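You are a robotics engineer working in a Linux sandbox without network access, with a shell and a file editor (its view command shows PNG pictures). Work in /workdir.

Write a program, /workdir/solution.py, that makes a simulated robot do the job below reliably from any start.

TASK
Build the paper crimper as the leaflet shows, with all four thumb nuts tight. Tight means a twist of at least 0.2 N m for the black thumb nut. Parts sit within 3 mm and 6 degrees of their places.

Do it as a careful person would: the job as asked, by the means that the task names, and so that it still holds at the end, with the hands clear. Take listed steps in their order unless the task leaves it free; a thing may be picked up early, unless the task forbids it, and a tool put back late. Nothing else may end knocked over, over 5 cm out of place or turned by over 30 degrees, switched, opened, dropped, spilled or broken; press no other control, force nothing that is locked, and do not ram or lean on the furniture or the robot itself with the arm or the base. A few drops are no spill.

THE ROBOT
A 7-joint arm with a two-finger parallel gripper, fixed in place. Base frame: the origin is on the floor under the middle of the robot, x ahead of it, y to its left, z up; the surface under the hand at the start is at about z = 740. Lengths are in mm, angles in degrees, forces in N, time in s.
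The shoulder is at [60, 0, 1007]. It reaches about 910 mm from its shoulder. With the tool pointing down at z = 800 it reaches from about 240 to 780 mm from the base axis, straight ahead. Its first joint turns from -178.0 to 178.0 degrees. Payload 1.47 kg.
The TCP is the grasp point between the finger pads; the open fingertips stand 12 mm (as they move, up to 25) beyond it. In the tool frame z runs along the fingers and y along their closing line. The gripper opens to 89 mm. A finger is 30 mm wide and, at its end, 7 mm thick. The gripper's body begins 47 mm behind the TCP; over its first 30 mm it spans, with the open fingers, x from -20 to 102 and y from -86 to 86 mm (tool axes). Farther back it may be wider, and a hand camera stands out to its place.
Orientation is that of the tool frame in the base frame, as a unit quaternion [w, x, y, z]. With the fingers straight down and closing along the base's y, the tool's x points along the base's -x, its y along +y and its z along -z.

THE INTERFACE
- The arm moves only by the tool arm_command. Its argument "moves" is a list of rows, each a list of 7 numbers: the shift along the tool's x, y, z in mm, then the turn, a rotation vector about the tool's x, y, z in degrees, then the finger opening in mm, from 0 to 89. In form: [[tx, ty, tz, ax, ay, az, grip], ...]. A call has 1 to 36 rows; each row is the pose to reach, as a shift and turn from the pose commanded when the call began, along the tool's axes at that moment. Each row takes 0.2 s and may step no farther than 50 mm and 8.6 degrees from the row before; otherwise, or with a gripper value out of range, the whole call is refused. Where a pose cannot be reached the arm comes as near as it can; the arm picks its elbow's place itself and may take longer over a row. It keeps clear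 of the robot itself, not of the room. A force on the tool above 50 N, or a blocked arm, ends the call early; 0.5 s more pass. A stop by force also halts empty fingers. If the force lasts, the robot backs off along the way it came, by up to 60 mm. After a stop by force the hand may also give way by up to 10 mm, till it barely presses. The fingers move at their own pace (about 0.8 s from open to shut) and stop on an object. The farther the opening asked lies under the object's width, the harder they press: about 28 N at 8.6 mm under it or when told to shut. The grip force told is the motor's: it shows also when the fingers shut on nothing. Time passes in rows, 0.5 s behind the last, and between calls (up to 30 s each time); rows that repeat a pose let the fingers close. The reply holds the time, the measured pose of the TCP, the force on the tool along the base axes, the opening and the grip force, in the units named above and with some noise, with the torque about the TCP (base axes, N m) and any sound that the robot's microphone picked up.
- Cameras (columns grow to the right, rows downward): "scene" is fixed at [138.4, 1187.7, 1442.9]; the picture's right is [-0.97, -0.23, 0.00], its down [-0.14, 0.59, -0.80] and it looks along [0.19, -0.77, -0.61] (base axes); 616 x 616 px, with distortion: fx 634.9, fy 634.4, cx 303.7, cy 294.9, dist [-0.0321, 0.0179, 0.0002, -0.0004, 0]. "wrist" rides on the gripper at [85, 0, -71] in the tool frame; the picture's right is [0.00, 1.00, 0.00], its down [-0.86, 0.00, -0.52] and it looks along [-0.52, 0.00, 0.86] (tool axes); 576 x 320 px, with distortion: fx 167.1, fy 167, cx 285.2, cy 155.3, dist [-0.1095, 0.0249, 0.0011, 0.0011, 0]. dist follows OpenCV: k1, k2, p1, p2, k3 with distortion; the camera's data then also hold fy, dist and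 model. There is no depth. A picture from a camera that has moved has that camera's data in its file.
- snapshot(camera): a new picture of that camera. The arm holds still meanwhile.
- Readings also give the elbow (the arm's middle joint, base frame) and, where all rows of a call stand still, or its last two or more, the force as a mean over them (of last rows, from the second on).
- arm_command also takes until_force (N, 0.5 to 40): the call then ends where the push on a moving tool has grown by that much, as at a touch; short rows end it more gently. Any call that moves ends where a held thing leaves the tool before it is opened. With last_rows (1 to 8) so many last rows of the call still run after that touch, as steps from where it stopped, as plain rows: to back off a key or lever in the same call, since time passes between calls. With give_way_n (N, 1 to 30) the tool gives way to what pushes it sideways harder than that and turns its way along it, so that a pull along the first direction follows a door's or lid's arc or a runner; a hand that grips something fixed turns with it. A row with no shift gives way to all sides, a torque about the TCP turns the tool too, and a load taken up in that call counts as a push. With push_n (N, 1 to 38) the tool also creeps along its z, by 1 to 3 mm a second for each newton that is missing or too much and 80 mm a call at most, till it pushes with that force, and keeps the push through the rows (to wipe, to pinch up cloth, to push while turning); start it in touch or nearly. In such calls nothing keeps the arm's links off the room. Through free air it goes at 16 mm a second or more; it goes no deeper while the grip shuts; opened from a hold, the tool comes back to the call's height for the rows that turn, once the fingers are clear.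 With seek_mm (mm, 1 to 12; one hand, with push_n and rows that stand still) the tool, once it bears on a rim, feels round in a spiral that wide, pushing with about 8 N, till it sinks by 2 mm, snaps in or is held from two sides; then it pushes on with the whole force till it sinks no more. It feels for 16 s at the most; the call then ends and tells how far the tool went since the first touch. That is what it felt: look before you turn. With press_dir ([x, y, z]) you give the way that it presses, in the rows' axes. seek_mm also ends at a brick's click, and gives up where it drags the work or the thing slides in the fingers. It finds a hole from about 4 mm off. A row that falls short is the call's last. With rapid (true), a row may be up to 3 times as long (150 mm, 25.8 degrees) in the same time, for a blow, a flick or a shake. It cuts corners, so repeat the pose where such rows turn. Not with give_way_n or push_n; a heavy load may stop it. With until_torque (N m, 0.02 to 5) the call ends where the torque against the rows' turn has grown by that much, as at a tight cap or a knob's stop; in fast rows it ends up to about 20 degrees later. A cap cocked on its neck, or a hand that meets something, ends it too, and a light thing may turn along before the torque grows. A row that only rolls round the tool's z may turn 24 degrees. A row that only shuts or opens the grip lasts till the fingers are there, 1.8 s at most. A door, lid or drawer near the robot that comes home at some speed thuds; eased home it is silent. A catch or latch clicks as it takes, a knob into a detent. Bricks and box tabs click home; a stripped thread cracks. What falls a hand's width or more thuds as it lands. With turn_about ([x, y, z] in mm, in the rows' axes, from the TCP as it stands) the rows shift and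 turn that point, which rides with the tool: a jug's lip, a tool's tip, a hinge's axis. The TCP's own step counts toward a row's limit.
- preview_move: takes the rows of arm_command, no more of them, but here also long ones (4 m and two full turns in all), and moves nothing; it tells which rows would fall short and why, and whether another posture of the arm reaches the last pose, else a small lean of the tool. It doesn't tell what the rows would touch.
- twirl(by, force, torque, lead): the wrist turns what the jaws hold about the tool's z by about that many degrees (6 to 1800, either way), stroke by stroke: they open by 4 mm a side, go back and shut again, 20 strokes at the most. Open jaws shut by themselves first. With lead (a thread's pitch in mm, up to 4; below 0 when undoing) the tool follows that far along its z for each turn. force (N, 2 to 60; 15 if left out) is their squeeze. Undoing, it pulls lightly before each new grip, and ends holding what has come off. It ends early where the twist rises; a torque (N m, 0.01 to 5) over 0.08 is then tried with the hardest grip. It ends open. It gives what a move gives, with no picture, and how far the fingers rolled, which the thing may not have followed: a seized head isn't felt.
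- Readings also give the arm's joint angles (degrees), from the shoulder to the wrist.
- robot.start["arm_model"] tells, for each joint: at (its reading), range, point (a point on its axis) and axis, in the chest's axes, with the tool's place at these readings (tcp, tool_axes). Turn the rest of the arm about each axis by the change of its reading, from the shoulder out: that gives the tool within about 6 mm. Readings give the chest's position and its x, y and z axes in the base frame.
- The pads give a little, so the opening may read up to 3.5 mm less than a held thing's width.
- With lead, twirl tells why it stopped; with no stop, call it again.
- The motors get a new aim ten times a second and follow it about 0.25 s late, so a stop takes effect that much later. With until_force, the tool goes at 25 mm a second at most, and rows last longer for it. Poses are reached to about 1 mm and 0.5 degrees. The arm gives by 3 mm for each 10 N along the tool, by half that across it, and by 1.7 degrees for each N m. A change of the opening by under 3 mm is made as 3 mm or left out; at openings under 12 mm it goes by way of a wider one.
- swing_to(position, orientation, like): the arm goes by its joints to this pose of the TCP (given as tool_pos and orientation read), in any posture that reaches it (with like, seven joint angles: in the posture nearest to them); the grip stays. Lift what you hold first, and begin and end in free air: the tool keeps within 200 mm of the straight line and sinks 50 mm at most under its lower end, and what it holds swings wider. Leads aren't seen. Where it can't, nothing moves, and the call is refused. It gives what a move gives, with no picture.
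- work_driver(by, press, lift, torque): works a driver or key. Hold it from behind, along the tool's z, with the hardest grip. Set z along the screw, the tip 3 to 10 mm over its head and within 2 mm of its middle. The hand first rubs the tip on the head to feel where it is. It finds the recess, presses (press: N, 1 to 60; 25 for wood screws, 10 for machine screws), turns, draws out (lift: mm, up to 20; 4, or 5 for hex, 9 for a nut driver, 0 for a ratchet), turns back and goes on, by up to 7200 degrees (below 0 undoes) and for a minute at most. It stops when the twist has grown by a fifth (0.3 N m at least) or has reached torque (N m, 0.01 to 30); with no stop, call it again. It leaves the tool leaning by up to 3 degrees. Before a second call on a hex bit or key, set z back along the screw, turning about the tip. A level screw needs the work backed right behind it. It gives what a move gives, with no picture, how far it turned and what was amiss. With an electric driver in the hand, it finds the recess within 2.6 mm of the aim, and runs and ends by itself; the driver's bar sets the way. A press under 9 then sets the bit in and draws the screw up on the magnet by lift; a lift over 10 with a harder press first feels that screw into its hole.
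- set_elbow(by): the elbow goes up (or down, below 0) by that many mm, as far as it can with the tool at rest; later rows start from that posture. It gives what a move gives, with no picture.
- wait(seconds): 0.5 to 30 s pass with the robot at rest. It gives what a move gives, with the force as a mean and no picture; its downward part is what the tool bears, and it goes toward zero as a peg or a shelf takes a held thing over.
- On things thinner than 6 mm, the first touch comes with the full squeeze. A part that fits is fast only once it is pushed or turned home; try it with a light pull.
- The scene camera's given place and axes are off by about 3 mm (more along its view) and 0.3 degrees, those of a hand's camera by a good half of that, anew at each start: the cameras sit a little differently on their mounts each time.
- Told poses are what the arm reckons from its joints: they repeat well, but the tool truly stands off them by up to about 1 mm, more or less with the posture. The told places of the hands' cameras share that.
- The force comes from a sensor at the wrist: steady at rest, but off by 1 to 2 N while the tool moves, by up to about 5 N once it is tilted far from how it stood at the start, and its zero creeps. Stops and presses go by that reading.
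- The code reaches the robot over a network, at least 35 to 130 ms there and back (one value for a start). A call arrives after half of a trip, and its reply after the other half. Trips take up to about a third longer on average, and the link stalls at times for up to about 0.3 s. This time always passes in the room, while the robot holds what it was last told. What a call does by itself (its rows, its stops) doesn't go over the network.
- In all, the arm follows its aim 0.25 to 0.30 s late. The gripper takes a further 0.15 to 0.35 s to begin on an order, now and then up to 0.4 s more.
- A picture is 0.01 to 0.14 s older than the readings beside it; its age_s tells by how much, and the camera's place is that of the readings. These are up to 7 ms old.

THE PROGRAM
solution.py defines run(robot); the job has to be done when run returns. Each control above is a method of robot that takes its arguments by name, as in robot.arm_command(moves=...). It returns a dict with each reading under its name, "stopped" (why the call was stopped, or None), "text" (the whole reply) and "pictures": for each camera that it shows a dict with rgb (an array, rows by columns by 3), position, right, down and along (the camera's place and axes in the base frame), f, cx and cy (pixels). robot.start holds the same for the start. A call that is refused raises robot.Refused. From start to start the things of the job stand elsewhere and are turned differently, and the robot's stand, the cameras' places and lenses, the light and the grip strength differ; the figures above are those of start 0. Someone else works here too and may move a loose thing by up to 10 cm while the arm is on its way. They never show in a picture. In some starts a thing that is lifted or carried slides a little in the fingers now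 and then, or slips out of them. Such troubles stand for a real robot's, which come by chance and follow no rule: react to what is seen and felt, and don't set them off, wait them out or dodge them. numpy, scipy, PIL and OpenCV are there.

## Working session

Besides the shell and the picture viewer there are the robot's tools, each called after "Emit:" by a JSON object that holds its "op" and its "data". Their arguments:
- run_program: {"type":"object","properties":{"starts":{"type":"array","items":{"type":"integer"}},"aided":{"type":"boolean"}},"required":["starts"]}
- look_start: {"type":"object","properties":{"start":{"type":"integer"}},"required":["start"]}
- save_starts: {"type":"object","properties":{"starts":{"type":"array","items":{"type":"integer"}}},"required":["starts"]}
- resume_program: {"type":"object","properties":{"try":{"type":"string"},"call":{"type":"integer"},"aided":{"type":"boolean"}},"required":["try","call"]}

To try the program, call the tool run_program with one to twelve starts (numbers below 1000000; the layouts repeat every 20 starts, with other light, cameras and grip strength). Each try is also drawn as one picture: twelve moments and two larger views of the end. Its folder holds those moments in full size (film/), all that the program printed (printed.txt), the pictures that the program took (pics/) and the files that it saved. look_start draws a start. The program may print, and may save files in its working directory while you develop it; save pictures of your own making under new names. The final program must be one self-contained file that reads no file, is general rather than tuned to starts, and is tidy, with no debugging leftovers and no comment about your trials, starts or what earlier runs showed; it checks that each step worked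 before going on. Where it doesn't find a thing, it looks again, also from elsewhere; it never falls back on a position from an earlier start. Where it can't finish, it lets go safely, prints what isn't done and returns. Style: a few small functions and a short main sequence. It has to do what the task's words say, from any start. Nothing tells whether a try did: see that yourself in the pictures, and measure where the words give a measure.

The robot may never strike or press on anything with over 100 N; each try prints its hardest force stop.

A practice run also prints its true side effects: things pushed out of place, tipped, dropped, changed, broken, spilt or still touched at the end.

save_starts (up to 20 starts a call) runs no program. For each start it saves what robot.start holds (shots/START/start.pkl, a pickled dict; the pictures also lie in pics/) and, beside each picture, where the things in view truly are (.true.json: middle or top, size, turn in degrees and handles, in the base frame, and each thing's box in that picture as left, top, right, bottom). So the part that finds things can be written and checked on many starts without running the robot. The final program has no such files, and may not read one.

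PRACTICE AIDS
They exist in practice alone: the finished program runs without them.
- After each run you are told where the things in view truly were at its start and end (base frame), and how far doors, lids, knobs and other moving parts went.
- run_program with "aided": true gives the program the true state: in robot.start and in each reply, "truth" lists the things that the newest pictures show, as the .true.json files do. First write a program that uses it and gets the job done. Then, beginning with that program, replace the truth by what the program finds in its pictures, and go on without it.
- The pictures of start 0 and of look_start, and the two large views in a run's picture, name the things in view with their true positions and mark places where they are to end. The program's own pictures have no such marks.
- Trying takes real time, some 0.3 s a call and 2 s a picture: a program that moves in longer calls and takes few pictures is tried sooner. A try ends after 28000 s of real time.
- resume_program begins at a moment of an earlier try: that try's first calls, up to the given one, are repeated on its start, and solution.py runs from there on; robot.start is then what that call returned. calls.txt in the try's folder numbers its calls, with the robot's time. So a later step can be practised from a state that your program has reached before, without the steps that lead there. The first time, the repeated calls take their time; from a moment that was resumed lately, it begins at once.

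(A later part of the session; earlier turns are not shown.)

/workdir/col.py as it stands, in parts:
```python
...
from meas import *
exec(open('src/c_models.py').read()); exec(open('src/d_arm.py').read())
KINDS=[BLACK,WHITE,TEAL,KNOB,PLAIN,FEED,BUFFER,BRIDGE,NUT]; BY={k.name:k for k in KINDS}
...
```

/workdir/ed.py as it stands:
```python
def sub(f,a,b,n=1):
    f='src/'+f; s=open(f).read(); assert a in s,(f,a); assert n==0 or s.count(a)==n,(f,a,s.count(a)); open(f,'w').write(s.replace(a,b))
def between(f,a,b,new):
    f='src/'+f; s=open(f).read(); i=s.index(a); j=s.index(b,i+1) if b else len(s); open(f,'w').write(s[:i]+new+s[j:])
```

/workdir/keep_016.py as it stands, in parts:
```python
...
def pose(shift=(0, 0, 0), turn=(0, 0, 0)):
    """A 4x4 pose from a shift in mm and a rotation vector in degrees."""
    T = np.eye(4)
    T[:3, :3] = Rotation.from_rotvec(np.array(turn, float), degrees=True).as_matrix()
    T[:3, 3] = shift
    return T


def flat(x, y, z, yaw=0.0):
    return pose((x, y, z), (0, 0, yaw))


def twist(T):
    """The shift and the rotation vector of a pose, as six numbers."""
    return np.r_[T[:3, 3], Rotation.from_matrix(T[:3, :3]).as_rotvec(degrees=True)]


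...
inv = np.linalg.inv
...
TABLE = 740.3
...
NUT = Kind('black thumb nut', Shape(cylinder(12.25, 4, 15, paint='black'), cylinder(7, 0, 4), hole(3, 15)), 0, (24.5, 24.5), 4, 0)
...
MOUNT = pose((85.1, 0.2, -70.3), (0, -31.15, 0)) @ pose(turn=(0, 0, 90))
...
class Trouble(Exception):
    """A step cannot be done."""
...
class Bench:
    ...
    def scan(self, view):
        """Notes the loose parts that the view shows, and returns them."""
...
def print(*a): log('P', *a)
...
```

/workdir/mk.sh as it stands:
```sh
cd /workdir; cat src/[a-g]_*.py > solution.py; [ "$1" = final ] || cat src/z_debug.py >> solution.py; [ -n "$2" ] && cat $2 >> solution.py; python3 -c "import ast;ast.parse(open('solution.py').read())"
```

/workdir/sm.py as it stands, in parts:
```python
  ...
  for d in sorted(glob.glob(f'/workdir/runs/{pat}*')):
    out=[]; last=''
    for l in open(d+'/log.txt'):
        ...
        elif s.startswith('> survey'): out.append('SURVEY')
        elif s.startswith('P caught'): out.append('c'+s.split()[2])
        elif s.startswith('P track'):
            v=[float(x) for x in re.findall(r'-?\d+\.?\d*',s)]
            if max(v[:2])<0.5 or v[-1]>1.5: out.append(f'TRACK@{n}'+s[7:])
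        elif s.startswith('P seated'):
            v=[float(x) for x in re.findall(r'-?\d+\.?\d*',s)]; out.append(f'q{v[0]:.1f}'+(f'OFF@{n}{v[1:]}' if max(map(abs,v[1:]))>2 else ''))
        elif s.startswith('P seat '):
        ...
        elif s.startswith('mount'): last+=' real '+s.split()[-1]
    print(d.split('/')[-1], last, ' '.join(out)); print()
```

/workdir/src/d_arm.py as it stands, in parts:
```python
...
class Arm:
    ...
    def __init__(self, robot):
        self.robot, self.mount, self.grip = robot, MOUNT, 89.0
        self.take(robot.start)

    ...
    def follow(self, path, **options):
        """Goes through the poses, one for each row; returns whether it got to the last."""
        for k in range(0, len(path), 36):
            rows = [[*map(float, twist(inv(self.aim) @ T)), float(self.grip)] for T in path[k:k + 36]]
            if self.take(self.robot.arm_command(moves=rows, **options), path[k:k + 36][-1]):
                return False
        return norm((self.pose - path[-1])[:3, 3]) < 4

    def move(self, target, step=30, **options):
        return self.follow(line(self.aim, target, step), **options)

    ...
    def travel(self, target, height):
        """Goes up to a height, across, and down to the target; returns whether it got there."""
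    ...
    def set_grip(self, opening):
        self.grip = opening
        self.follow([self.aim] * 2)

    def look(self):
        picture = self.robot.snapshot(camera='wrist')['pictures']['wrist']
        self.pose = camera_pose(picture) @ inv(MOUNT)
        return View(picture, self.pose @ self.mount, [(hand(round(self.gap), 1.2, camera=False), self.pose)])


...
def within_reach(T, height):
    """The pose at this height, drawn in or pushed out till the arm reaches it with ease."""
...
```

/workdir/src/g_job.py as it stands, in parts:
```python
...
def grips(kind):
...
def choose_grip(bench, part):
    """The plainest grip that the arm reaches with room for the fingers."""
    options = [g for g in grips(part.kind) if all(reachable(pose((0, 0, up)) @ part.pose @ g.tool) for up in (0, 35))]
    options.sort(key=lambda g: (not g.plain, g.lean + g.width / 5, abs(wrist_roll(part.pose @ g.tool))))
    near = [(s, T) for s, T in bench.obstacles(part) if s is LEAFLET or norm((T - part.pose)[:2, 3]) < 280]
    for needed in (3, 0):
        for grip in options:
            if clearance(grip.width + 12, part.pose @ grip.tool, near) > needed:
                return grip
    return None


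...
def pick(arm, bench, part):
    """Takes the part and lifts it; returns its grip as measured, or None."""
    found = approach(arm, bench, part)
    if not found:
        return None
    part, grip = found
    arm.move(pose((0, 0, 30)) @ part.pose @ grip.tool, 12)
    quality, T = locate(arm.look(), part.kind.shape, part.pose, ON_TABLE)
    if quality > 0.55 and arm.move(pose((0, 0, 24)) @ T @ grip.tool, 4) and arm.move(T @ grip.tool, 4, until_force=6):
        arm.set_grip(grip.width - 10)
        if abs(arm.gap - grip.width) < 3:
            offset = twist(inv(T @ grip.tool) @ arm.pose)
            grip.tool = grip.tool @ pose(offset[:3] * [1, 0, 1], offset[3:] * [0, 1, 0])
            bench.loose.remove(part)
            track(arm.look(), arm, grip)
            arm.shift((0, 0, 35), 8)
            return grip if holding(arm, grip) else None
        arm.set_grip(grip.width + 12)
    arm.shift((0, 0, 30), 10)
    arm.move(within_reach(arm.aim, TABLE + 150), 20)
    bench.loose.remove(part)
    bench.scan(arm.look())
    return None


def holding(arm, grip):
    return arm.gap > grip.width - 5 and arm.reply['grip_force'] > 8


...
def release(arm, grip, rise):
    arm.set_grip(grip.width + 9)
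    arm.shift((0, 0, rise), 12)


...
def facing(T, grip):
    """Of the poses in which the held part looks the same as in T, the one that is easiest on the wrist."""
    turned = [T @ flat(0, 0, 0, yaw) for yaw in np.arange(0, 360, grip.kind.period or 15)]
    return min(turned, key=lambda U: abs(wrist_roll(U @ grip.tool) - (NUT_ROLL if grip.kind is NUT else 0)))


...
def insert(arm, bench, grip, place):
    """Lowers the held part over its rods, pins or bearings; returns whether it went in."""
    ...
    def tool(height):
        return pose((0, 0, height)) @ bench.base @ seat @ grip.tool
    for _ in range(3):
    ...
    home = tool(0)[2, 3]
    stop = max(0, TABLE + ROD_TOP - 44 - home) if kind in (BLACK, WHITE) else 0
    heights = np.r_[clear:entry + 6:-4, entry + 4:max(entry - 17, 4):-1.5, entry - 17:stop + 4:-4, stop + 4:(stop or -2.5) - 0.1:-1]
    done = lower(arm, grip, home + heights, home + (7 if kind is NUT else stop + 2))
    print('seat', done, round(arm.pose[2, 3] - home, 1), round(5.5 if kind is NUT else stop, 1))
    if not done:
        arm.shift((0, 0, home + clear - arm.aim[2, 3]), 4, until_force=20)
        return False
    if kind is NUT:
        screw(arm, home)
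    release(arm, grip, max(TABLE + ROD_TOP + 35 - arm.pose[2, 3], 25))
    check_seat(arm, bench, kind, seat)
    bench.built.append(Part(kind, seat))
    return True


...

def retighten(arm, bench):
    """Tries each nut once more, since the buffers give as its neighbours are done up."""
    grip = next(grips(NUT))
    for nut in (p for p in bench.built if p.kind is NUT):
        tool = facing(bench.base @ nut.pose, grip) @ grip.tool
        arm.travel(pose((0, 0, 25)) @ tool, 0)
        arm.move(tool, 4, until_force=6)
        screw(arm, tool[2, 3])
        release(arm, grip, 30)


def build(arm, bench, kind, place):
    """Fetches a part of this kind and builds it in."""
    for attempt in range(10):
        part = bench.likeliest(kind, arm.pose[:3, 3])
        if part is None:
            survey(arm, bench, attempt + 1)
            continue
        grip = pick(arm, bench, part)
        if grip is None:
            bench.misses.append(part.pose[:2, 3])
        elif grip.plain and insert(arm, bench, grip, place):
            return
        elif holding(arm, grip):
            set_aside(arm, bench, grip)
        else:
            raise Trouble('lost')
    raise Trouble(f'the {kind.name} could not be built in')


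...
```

```bash
cd /workdir && cp solution.py keep_016.py && python3 sm.py 016 | cut -c1-4000; tail -qn1 runs/016*/log.txt | cut -c1-250
```

```text
016_start0 642 calls 1749s real 3829 SURVEY | 40:blab c73.4 c73.5 c73.3 c73.3 c73.4 c73.5 c73.1 c73.4 c73.5 q0.7 | 77:blab q0.8 | 95:knor SURVEY q0.8 | 138:whib q1.0 | 157:whib aside10 c77.9 c77.6 q0.9 | 198:plar q0.7 | 216:teab c49.7 c49.5 q0.9 | 238:teab c49.6 c49.7 q0.9 | 260:feeb aside10 c11.0 c12.1 c10.7 c10.1 c12.1 c12.0 q0.9 | 309:feeb q0.7 | 328:yelb q0.9 | 346:yelb aside20 c21.7 q0.8 | 383:yelb aside20 q0.8 | 419:yelb q0.9 | 439:crib q0.9 | 457:blan c10.8 c10.5 c10.8 _[-1.4_0.5]_3.1_900.0_6_ _[-1.3_0.7]_1.2_900.0_6_ _[-1.1_0.5]_-0.2_376.0_4_T q0.9 | 486:blan aside10 c11.6 c11.5 c11.4 c10.7 c11.5 c11.5 c11.2 c11.5 c11.5 _[-0.5_-0.5]_3.7_900.0_7_ _[-0.4_-0.2]_-0.8_900.0_7_ _[-0.1_0._]_0.1_392.0_5_T q0.6 | 544:blan c11.0 c11.6 _[_0.6_-0.7]_3.5_900.0_7_ _[-0.1_-1.1]_-0.4_900.0_7_ _[_0.8_-1._]_0.6_386.0_5_T q0.9 | 572:blan aside40 c10.5 c10.8 _[-0.4_-0.8]_3.0_900.0_7_ _[_0.3_-0.9]_0.9_900.0_7_ _[_1.1_-1.3]_-0.0_386.0_5_T q0.7 _[-0.2_-0.6]_0.5_1.0_2_T _[-1._0.]_0.0_43.0_2_T _[-0._-0.3]_0.0_53.0_2_T _[-0.5_-0.2]_-0.3_44.0_2_T

016_start16 508 calls 1482s real 3343 SURVEY | 43:blab q0.7 | 63:blab q0.8 | 81:knor q0.8 | 99:whib q0.9 | 118:whib aside10 q0.9 | 154:plar q0.6 | 172:teab q0.9 | 190:teab q0.9 | 209:feeb aside50 q0.9 | 246:feeb q0.8 | 265:yelb c21.5 c21.3 q0.9 | 288:yelb q0.9 | 306:yelb q0.9 | 324:yelb aside50 c33.3 c34.4 q0.9 | 364:crib q0.9 | 382:blan _[_0.1_-0.1]_2.8_900.0_7_ _[-0.2_-0.2]_1.0_900.0_6_ _[_0.5_-0.8]_0.1_377.0_4_T q1.0 | 405:blan c10.7 c11.7 _[_0.6_-0.8]_3.4_900.0_7_ _[_0.6_-0.9]_2.3_900.0_7_ _[_0.7_-1.1]_-0.0_387.0_5_T q0.8 | 432:blan _[_0.5_-0.5]_3.5_900.0_7_ _[_0.2_-0.3]_2.3_900.0_7_ _[_0.4_-0.6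]_1.2_393.0_5_T q0.9 | 456:blan c10.2 c10.9 _[_0.6_-0.6]_3.7_900.0_7_ _[_1._-0.7]_0.6_900.0_7_ _[_1.2_-1.2]_-0.4_382.0_5_T q0.9 _[0.1_0.1]_-0.2_54.0_2_T _[0.6_0.2]_0.4_92.0_4_T _[-0.3_0.2]_-1.0_43.0_2_T _[_0.7_-0.4]_0.2_37.0_2_T

016_start4 586 calls 1570s real 3681 SURVEY | 42:blab aside10 c85.2 c85.0 c73.2 c73.8 c73.0 q0.7 | 89:blab aside10 c73.3 c73.3 c73.2 c73.4 c73.2 c73.1 c73.2 c73.1 c73.3 q0.8 | 144:knor q0.8 | 162:whib c77.9 c78.0 c78.1 q0.9 | 187:whib c78.6 c78.8 c78.7 c78.7 c78.5 c80.7 c78.6 c78.4 c78.5 q1.0 | 224:plar q0.8 | 242:teab c49.5 c49.5 c49.4 c49.6 c49.7 c49.6 q0.9 | 272:teab c49.5 c49.5 c49.0 c49.5 c49.6 c49.3 q0.9 | 303:feeb c11.3 c12.1 q0.9 | 325:feeb q0.8 | 346:yelb q1.0 | 364:yelb c34.0 c34.5 c21.5 c21.3 c21.5 q0.8 | 392:yelb c33.3 c34.2 q0.9 | 414:yelb q0.9 | 433:crib c7.7 c7.4 q0.9 | 456:blan _[-0.1_-0.5]_3.5_900.0_7_ _[-0.2_0.1]_0.8_900.0_7_ _[-0.7_-0.3]_-1.4_376.0_5_T q0.8 | 479:blan c11.1 c11.1 c10.8 _[-0.2_0.5]_3.6_900.0_7_ _[-0.6_-0._]_0.8_900.0_7_ _[_0.1_-0.3]_-0.5_387.0_5_T q0.9 | 509:blan _[-0.6_-0.2]_3.9_900.0_6_ _[-1.1_-0.2]_1.3_900.0_6_ _[-1.8_0.3]_0.0_388.0_5_T q0.9 | 532:blan c10.3 c11.3 _[_0.3_-1.6]_3.8_900.0_7_ _[-0.2_-0.9]_1.5_900.0_7_ _[_0.5_-1.2]_-1.5_388.0_5_T q0.9 _[-0.5_-0.6]_0.0_17.0_2_T _[-0.8_-0.5]_0.1_21.0_2_T _[-0._-0.5]_-0.3_44.0_2_T _[-0.2_-0.4]_0.0_45.0_2_T

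[642 1749s] mount [-0.24 -0.   -0.25  0.01  0.01  0.  ] [0.29 0.23 0.24 0.05 0.05 0.05] {'t_snapshot': 78, 't_arm_command': 1333, 't_swing_to': 21, 't_twirl': 2274} real 3829
[508 1482s] mount [-0.12  0.32 -0.11  0.06  0.03 -0.02] [0.25 0.23 0.2  0.05 0.06 0.05] {'t_snapshot': 62, 't_arm_command': 971, 't_swing_to': 12, 't_twirl': 2216} real 3343
[586 1570s] mount [-0.3   0.06 -0.24  0.04 -0.01  0.  ] [0.27 0.27 0.23 0.06 0.06 0.05] {'t_snapshot': 59, 't_arm_command': 1311, 't_swing_to': 27, 't_twirl': 2203} real 3681
```

```bash
cd /workdir
python3 - <<'E'
from ed import *
sub('d_arm.py',"self.robot, self.mount, self.grip = robot, MOUNT, 89.0","self.robot, self.mount, self.grip, self.bias = robot, MOUNT, 89.0, np.array([-0.7, 0, 0])")
sub('g_job.py',"return pose((0, 0, height)) @ bench.base @ seat @ grip.tool","return pose((0, 0, height)) @ bench.base @ seat @ grip.tool @ pose(arm.bias)")
sub('g_job.py','''    if kind is NUT:
        screw(arm, home)
''','''    arm.bias = arm.bias + 0.4 * (inv(tool(0)) @ arm.aim)[:3, 3] * [1, 1, 0]
    print('bias', arm.bias[:2].round(1))
    if kind is NUT:
        screw(arm, home)
''')
between('g_job.py','def retighten','def build','''def holds_twist(arm):
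    """Whether the nut between the fingers stands a firm twist."""
    arm.set_grip(14)
    start = arm.aim
    arm.follow([start @ flat(0, 0, 0, angle) for angle in np.arange(0.5, 15, 0.5)], until_torque=0.27)
    stopped = arm.reply['stopped']
    print('twist', arm.reply['moment'], twist(inv(start) @ arm.pose)[5].round(1), bool(stopped))
    arm.set_grip(36)
    return stopped


def check_nuts(arm, bench):
    """Tries each nut once more, since the buffers give as its neighbours are done up."""
    grip = next(grips(NUT))
    for nut in (p for p in bench.built if p.kind is NUT):
        tool = facing(bench.base @ nut.pose, grip) @ grip.tool
        arm.travel(pose((0, 0, 25)) @ tool, 0)
        arm.move(tool, 4, until_force=6)
        if not holds_twist(arm):
            screw(arm, tool[2, 3])
        release(arm, grip, 30)


''')
sub('g_job.py',"retighten(arm, bench)","check_nuts(arm, bench)")
sub('g_job.py','''            raise Trouble('lost')
''','''            print('LOST', arm.reply['stopped'])
            arm.move(within_reach(arm.aim, TABLE + 240))
            bench.scan(arm.look())
            arm.robot.snapshot(camera='scene')
''')
sub('g_job.py',"return grip if holding(arm, grip) else None","return grip")
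sub('g_job.py',"elif grip.plain and insert(","elif grip.plain and holding(arm, grip) and insert(")
s=open('sm.py').read()
s=s.replace("elif s.startswith('P caught'): out.append('c'+s.split()[2])","""elif s.startswith('P caught'):
            if re.match(r'c\\d+$',out[-1]): out[-1]='c%d'%(int(out[-1][1:])+1)
            else: out.append('c1')
        elif s.startswith('P bias'): bias=s[2:]""").replace("out=[]; last=''","out=[]; last=''; bias=''").replace("last, ' '.join(out)","last, bias, ' '.join(out)")
s=s.replace("out.append(f'q{v[0]:.1f}'+(f'OFF@{n}{v[1:]}' if max(map(abs,v[1:]))>2 else ''))","out+=[f'q{v[0]:.1f}']*(v[0]<0.55)+[f'OFF@{n}{v[1:]}']*(max(map(abs,v[1:]))>2)")
open('sm.py','w').write(s)
E
cat > src/x_fast.py <<'E'

def screw(arm, home): pass
def check_nuts(arm, bench): pass
E
bash mk.sh dbg src/x_fast.py
```

```text
(no output)
```

Emit:
{"op": "run_program", "data": {"starts": [22,28,33,34,39,27]}}

```text
start 22: the program ran to its end; ended at 690 s after 394 calls; force stops 0; side effects: none; picture: runs/017_start22/film.png
truly, at the start (base frame, mm): black side block middle [164.0, 486.0, 753.0], turned 9.0 degrees; black side block middle [838.0, 102.0, 753.0], turned 8.0 degrees; white side block middle [117.0, 684.0, 755.0], turned -45.0 degrees; white side block middle [819.0, 316.0, 755.0], turned -87.0 degrees; teal side block middle [303.0, 284.0, 754.0], turned -160.0 degrees; teal side block middle [586.0, 90.0, 754.0], turned 15.0 degrees; knob roller middle [704.0, 193.0, 765.0], turned -45.0 degrees; plain roller middle [344.0, 556.0, 765.0], turned -45.0 degrees; crimper bridge middle [415.0, 194.0, 744.0], turned -45.0 degrees; yellow buffer middle [341.0, 486.0, 747.0], turned 2.0 degrees; yellow buffer middle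 [196.0, 327.0, 747.0], turned -145.0 degrees; yellow buffer middle [328.0, 169.0, 747.0], turned -7.0 degrees; yellow buffer middle [529.0, 2.0, 747.0], turned -42.0 degrees; feed block middle [298.0, 410.0, 762.0], turned -124.0 degrees; feed block middle [736.0, -70.0, 762.0], turned 102.0 degrees; black thumb nut middle [197.0, 384.0, 747.0], turned 50.0 degrees
truly, at the end (base frame, mm): black side block middle [529.0, 291.0, 767.0], turned -45.0 degrees; black side block middle [433.0, 388.0, 767.0], turned 135.0 degrees; white side block middle [529.0, 291.0, 795.0], turned -45.0 degrees; white side block middle [819.0, 316.0, 755.0], turned -87.0 degrees; teal side block middle [303.0, 284.0, 754.0], turned -160.0 degrees; teal side block middle [586.0, 90.0, 754.0], turned 15.0 degrees; knob roller middle [489.0, 332.0, 780.0], turned -45.0 degrees; plain roller middle [344.0, 556.0, 765.0], turned -45.0 degrees; crimper bridge middle [415.0, 194.0, 744.0], turned -45.0 degrees; yellow buffer middle [341.0, 486.0, 747.0], turned 2.0 degrees; yellow buffer middle [196.0, 327.0, 747.0], turned -145.0 degrees; yellow buffer middle [328.0, 169.0, 747.0], turned -7.0 degrees; yellow buffer middle [529.0, 2.0, 747.0], turned -42.0 degrees; feed block middle [298.0, 410.0, 762.0], turned -124.0 degrees; feed block middle [736.0, -70.0, 762.0], turned 102.0 degrees; black thumb nut middle [197.0, 384.0, 747.0], turned 50.0 degrees
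EXC Trouble('the white side block could not be built in')

start 28: the program ran to its end; ended at 527 s after 300 calls; force stops 0; side effects: none; picture: runs/017_start28/film.png
truly, at the start (base frame, mm): black side block middle [443.0, 570.0, 753.0], turned 5.0 degrees; black side block middle [333.0, 13.0, 753.0], turned -159.0 degrees; white side block middle [462.0, 431.0, 755.0], turned -81.0 degrees; white side block middle [554.0, -159.0, 755.0], turned -48.0 degrees; teal side block middle [352.0, 512.0, 754.0], turned 136.0 degrees; teal side block middle [474.0, -4.0, 754.0], turned -127.0 degrees; knob roller middle [584.0, -11.0, 765.0], turned -90.0 degrees; plain roller middle [586.0, 500.0, 765.0], turned -90.0 degrees; crimper bridge middle [357.0, 274.0, 744.0], turned -100.0 degrees; yellow buffer middle [643.0, 415.0, 747.0], turned 153.0 degrees; yellow buffer middle [379.0, 581.0, 747.0], turned -74.0 degrees; yellow buffer middle [408.0, -223.0, 747.0], turned 71.0 degrees; yellow buffer middle [715.0, -65.0, 747.0], turned 176.0 degrees; feed block middle [478.0, 749.0, 762.0], turned -57.0 degrees; feed block middle [412.0, -100.0, 762.0], turned -52.0 degrees; black thumb nut middle [342.0, 410.0, 747.0], turned -7.0 degrees
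truly, at the end (base frame, mm): black side block middle [530.0, 182.0, 767.0], turned -89.0 degrees; black side block middle [531.0, 318.0, 767.0], turned -89.0 degrees; white side block middle [530.0, 182.0, 795.0], turned -90.0 degrees; white side block middle [531.0, 319.0, 795.0], turned -90.0 degrees; teal side block middle [352.0, 512.0, 754.0], turned 136.0 degrees; teal side block middle [474.0, -4.0, 754.0], turned -127.0 degrees; knob roller middle [531.0, 239.0, 780.0], turned -90.0 degrees; plain roller middle [586.0, 500.0, 765.0], turned -90.0 degrees; crimper bridge middle [357.0, 274.0, 744.0], turned -100.0 degrees; yellow buffer middle [643.0, 415.0, 747.0], turned 153.0 degrees; yellow buffer middle [379.0, 581.0, 747.0], turned -74.0 degrees; yellow buffer middle [408.0, -223.0, 747.0], turned 71.0 degrees; yellow buffer middle [715.0, -65.0, 747.0], turned 176.0 degrees; feed block middle [478.0, 749.0, 762.0], turned -57.0 degrees; feed block middle [412.0, -100.0, 762.0], turned -52.0 degrees; black thumb nut middle [342.0, 410.0, 747.0], turned -7.0 degrees
EXC Trouble('the plain roller could not be built in')

start 33: the program ran to its end; ended at 370 s after 186 calls; force stops 0; side effects: none; picture: runs/017_start33/film.png
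truly, at the start (base frame, mm): black side block middle [193.0, 437.0, 753.0], turned 10.0 degrees; black side block middle [696.0, -36.0, 753.0], turned 26.0 degrees; white side block middle [341.0, 289.0, 755.0], turned 62.0 degrees; white side block middle [753.0, -140.0, 755.0], turned -134.0 degrees; teal side block middle [441.0, 321.0, 754.0], turned 121.0 degrees; teal side block middle [721.0, 60.0, 754.0], turned 175.0 degrees; knob roller middle [810.0, 87.0, 765.0], turned -45.0 degrees; plain roller middle [450.0, 449.0, 765.0], turned -45.0 degrees; crimper bridge middle [498.0, 110.0, 744.0], turned -43.0 degrees; yellow buffer middle [276.0, 255.0, 747.0], turned -149.0 degrees; yellow buffer middle [535.0, 595.0, 747.0], turned 75.0 degrees; yellow buffer middle [854.0, 109.0, 747.0], turned -136.0 degrees; yellow buffer middle [363.0, 203.0, 747.0], turned 42.0 degrees; feed block middle [343.0, 438.0, 762.0], turned 76.0 degrees; feed block middle [796.0, -74.0, 762.0], turned 148.0 degrees; black thumb nut middle [606.0, 503.0, 747.0], turned -54.0 degrees
truly, at the end (base frame, mm): black side block middle [634.0, 185.0, 767.0], turned -45.0 degrees; black side block middle [539.0, 281.0, 767.0], turned 135.0 degrees; white side block middle [341.0, 289.0, 755.0], turned 62.0 degrees; white side block middle [753.0, -140.0, 755.0], turned -134.0 degrees; teal side block middle [441.0, 321.0, 754.0], turned 121.0 degrees; teal side block middle [721.0, 60.0, 754.0], turned 175.0 degrees; knob roller middle [817.0, 98.0, 772.0], turned -44.0 degrees; plain roller middle [450.0, 449.0, 765.0], turned -45.0 degrees; crimper bridge middle [498.0, 110.0, 744.0], turned -43.0 degrees; yellow buffer middle [276.0, 255.0, 747.0], turned -149.0 degrees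; yellow buffer middle [535.0, 595.0, 747.0], turned 75.0 degrees; yellow buffer middle [854.0, 109.0, 747.0], turned -136.0 degrees; yellow buffer middle [363.0, 203.0, 747.0], turned 42.0 degrees; feed block middle [343.0, 438.0, 762.0], turned 76.0 degrees; feed block middle [796.0, -74.0, 762.0], turned 148.0 degrees; black thumb nut middle [606.0, 503.0, 747.0], turned -54.0 degrees
EXC Trouble('the knob roller could not be built in')

start 34: the program ran to its end; ended at 1319 s after 860 calls; force stops 0; side effects: none; picture: runs/017_start34/film.png
truly, at the start (base frame, mm): black side block middle [322.0, 530.0, 753.0], turned 146.0 degrees; black side block middle [798.0, -14.0, 753.0], turned -46.0 degrees; white side block middle [393.0, 485.0, 755.0], turned 175.0 degrees; white side block middle [699.0, 120.0, 755.0], turned -33.0 degrees; teal side block middle [130.0, 539.0, 754.0], turned -66.0 degrees; teal side block middle [728.0, 222.0, 754.0], turned 16.0 degrees; knob roller middle [774.0, 264.0, 765.0], turned -45.0 degrees; plain roller middle [414.0, 626.0, 765.0], turned -45.0 degrees; crimper bridge middle [455.0, 284.0, 744.0], turned 126.0 degrees; yellow buffer middle [316.0, 709.0, 747.0], turned -1.0 degrees; yellow buffer middle [338.0, 361.0, 747.0], turned -176.0 degrees; yellow buffer middle [376.0, 380.0, 747.0], turned -168.0 degrees; yellow buffer middle [667.0, 38.0, 747.0], turned -33.0 degrees; feed block middle [153.0, 654.0, 762.0], turned -173.0 degrees; feed block middle [563.0, 159.0, 762.0], turned 93.0 degrees; black thumb nut middle [202.0, 480.0, 747.0], turned -129.0 degrees
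truly, at the end (base frame, mm): black side block middle [599.0, 362.0, 767.0], turned 135.0 degrees; black side block middle [503.0, 459.0, 767.0], turned -45.0 degrees; white side block middle [600.0, 361.0, 795.0], turned 135.0 degrees; white side block middle [503.0, 458.0, 795.0], turned -45.0 degrees; teal side block middle [130.0, 539.0, 754.0], turned -66.0 degrees; teal side block middle [694.0, 163.0, 754.0], turned -64.0 degrees; knob roller middle [559.0, 402.0, 780.0], turned -45.0 degrees; plain roller middle [539.0, 396.0, 816.0], turned 135.0 degrees; crimper bridge middle [455.0, 284.0, 744.0], turned 126.0 degrees; yellow buffer middle [316.0, 709.0, 747.0], turned -1.0 degrees; yellow buffer middle [338.0, 361.0, 747.0], turned -176.0 degrees; yellow buffer middle [376.0, 380.0, 747.0], turned -168.0 degrees; yellow buffer middle [667.0, 38.0, 747.0], turned -33.0 degrees; feed block middle [153.0, 654.0, 762.0], turned -173.0 degrees; feed block middle [563.0, 159.0, 762.0], turned 93.0 degrees; black thumb nut middle [202.0, 480.0, 747.0], turned -129.0 degrees
EXC Trouble('the teal side block could not be built in')

start 39: the program ran to its end; ended at 580 s after 332 calls; force stops 0; side effects: none; picture: runs/017_start39/film.png
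truly, at the start (base frame, mm): black side block middle [539.0, -24.0, 753.0], turned -18.0 degrees; black side block middle [560.0, -379.0, 753.0], turned -159.0 degrees; white side block middle [389.0, -7.0, 755.0], turned -31.0 degrees; white side block middle [709.0, -482.0, 755.0], turned 152.0 degrees; teal side block middle [549.0, 148.0, 754.0], turned -3.0 degrees; teal side block middle [464.0, -423.0, 754.0], turned 21.0 degrees; knob roller middle [634.0, -461.0, 765.0], turned -90.0 degrees; plain roller middle [636.0, 50.0, 765.0], turned -90.0 degrees; crimper bridge middle [413.0, -200.0, 744.0], turned -90.0 degrees; yellow buffer middle [389.0, -86.0, 747.0], turned 145.0 degrees; yellow buffer middle [464.0, 20.0, 747.0], turned 150.0 degrees; yellow buffer middle [491.0, -19.0, 747.0], turned 81.0 degrees; yellow buffer middle [413.0, -524.0, 747.0], turned -52.0 degrees; feed block middle [501.0, 267.0, 762.0], turned -106.0 degrees; feed block middle [500.0, -632.0, 762.0], turned 60.0 degrees; black thumb nut middle [442.0, 79.0, 747.0], turned 101.0 degrees
truly, at the end (base frame, mm): black side block middle [581.0, -268.0, 767.0], turned -90.0 degrees; black side block middle [581.0, -132.0, 767.0], turned -90.0 degrees; white side block middle [580.0, -267.0, 795.0], turned -90.0 degrees; white side block middle [580.0, -132.0, 795.0], turned -90.0 degrees; teal side block middle [522.0, 149.0, 751.0], turned 87.0 degrees; teal side block middle [580.0, -267.0, 825.0], turned 90.0 degrees; knob roller middle [581.0, -209.0, 780.0], turned -90.0 degrees; plain roller middle [581.0, -199.0, 811.0], turned 90.0 degrees; crimper bridge middle [413.0, -200.0, 744.0], turned -90.0 degrees; yellow buffer middle [389.0, -86.0, 747.0], turned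 145.0 degrees; yellow buffer middle [464.0, 20.0, 747.0], turned 150.0 degrees; yellow buffer middle [491.0, -19.0, 747.0], turned 81.0 degrees; yellow buffer middle [413.0, -524.0, 747.0], turned -52.0 degrees; feed block middle [501.0, 267.0, 762.0], turned -106.0 degrees; feed block middle [500.0, -632.0, 762.0], turned 60.0 degrees; black thumb nut middle [442.0, 79.0, 747.0], turned 101.0 degrees
EXC Trouble('the teal side block could not be built in')

start 27: the program ran to its end; ended at 431 s after 234 calls; force stops 0; side effects: crimp middle0 on the floor; picture: runs/017_start27/film.png
truly, at the start (base frame, mm): black side block middle [219.0, 605.0, 753.0], turned -18.0 degrees; black side block middle [371.0, 223.0, 753.0], turned 36.0 degrees; white side block middle [161.0, 431.0, 755.0], turned -60.0 degrees; white side block middle [500.0, 307.0, 755.0], turned 93.0 degrees; teal side block middle [138.0, 528.0, 754.0], turned -17.0 degrees; teal side block middle [671.0, 420.0, 754.0], turned 32.0 degrees; knob roller middle [633.0, 335.0, 765.0], turned -45.0 degrees; plain roller middle [273.0, 697.0, 765.0], turned -45.0 degrees; crimper bridge middle [269.0, 365.0, 744.0], turned 128.0 degrees; yellow buffer middle [113.0, 799.0, 747.0], turned -100.0 degrees; yellow buffer middle [78.0, 706.0, 747.0], turned -174.0 degrees; yellow buffer middle [601.0, 265.0, 747.0], turned 140.0 degrees; yellow buffer middle [640.0, 96.0, 747.0], turned 76.0 degrees; feed block middle [46.0, 613.0, 762.0], turned -105.0 degrees; feed block middle [543.0, 180.0, 762.0], turned 18.0 degrees; black thumb nut middle [282.0, 775.0, 747.0], turned 15.0 degrees
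truly, at the end (base frame, mm): black side block middle [459.0, 433.0, 767.0], turned -45.0 degrees; black side block middle [362.0, 528.0, 767.0], turned 135.0 degrees; white side block middle [202.0, 439.0, 11.0], turned -78.0 degrees; white side block middle [459.0, 433.0, 795.0], turned 135.0 degrees; teal side block middle [138.0, 528.0, 754.0], turned -17.0 degrees; teal side block middle [671.0, 420.0, 754.0], turned 32.0 degrees; knob roller middle [418.0, 473.0, 780.0], turned -45.0 degrees; plain roller middle [273.0, 697.0, 765.0], turned -45.0 degrees; crimper bridge middle [269.0, 365.0, 744.0], turned 128.0 degrees; yellow buffer middle [113.0, 799.0, 747.0], turned -100.0 degrees; yellow buffer middle [78.0, 706.0, 747.0], turned -174.0 degrees; feed block middle [46.0, 613.0, 762.0], turned -105.0 degrees; feed block middle [543.0, 180.0, 762.0], turned 18.0 degrees; black thumb nut middle [282.0, 775.0, 747.0], turned 15.0 degrees; black thumb nut middle [117.0, 657.0, 747.0], turned -178.0 degrees; black thumb nut middle [434.0, 252.0, 747.0], turned 154.0 degrees
EXC Trouble('the white side block could not be built in')
```

```bash
cd /workdir && ls && wc -l src/*.py && python3 sm.py 017 | cut -c1-220 | head -150
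```

```text
cal17.npy
col.py
ed.py
geo.py
keep_016.py
lg.sh
lib0.py
log.txt
m1.py
m2.py
m3.py
meas.py
mk.sh
mont.py
pic.py
pics
runs
shots
sm.py
solution.py
src
start0
t_det.py
t_loc.py
view
  146 src/a_geometry.py
  123 src/b_vision.py
   78 src/c_models.py
  110 src/d_arm.py
   80 src/e_find.py
  146 src/f_bench.py
  314 src/g_job.py
   14 src/x_exp.py
    3 src/x_fast.py
   60 src/z_debug.py
 1074 total
017_start22 394 calls 690s real 819 bias [-0.7 0.6] SURVEY | 43:blab c7 | 75:blab MISS@84 aside30 | 120:knor OFF@138[0.7, -0.1, 2.1, -0.1, 0.0, 0.3] | 138:whib c9 | 175:whib MISS@178 SURVEY SURVEY SURVEY MISS@261 SURVEY 
<run_path>.Trouble: the white side block could not be built in

017_start27 234 calls 431s real 536 bias [-0.5 0.1] SURVEY | 40:blab | 58:blab | 76:knor | 94:whib | 113:whib <123 LOST None> !124:stopped in row 1: the held thing left the tool; the commanded pose is now the measured on
<run_path>.Trouble: the white side block could not be built in

017_start28 300 calls 526s real 670 bias [-1.5 0.1] SURVEY | 43:blab | 62:blab | 80:knor | 98:whib | 117:whib <131 base moved 0.73 [ 1.3 0.1 0. -0. -0. -0.7]> c6 OFF@151[-0.7, 0.1, 2.4, -0.0, -0.2, 0.2] | 151:plar MISS@1
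<run_path>.Trouble: the plain roller could not be built in

017_start33 186 calls 370s real 480 bias [-0.7 -0. ] SURVEY | 43:blab | 62:blab | 81:knor !92:heard: thud stopped in row 7: the held thing left the tool; the commanded pose is now the measured one! <92 LOST stopped in ro
<run_path>.Trouble: the knob roller could not be built in

017_start34 860 calls 1319s real 2498 bias [-0.2 7.8] SURVEY | 41:blab | 59:blab aside10 | 94:knor TRACK@107 0.58 0.68 [-1.5 0.1 -0.2 0. -0.2 0. ] 2.3 aside18 | 132:whib c4 | 158:whib | 177:plar !189:out of reach, approa
<run_path>.Trouble: the teal side block could not be built in

017_start39 332 calls 580s real 688 bias [-0.5 0.1] SURVEY | 43:blab | 63:blab | 81:knor | 99:whib c3 | 123:whib TRACK@132 0.75 0.8 [ 1.5 0.2 0.1 -0. -0.8 -0. ] 1.6 aside30 | 160:plar | 180:teab | 198:teab !209:stopped i
<run_path>.Trouble: the teal side block could not be built in
```

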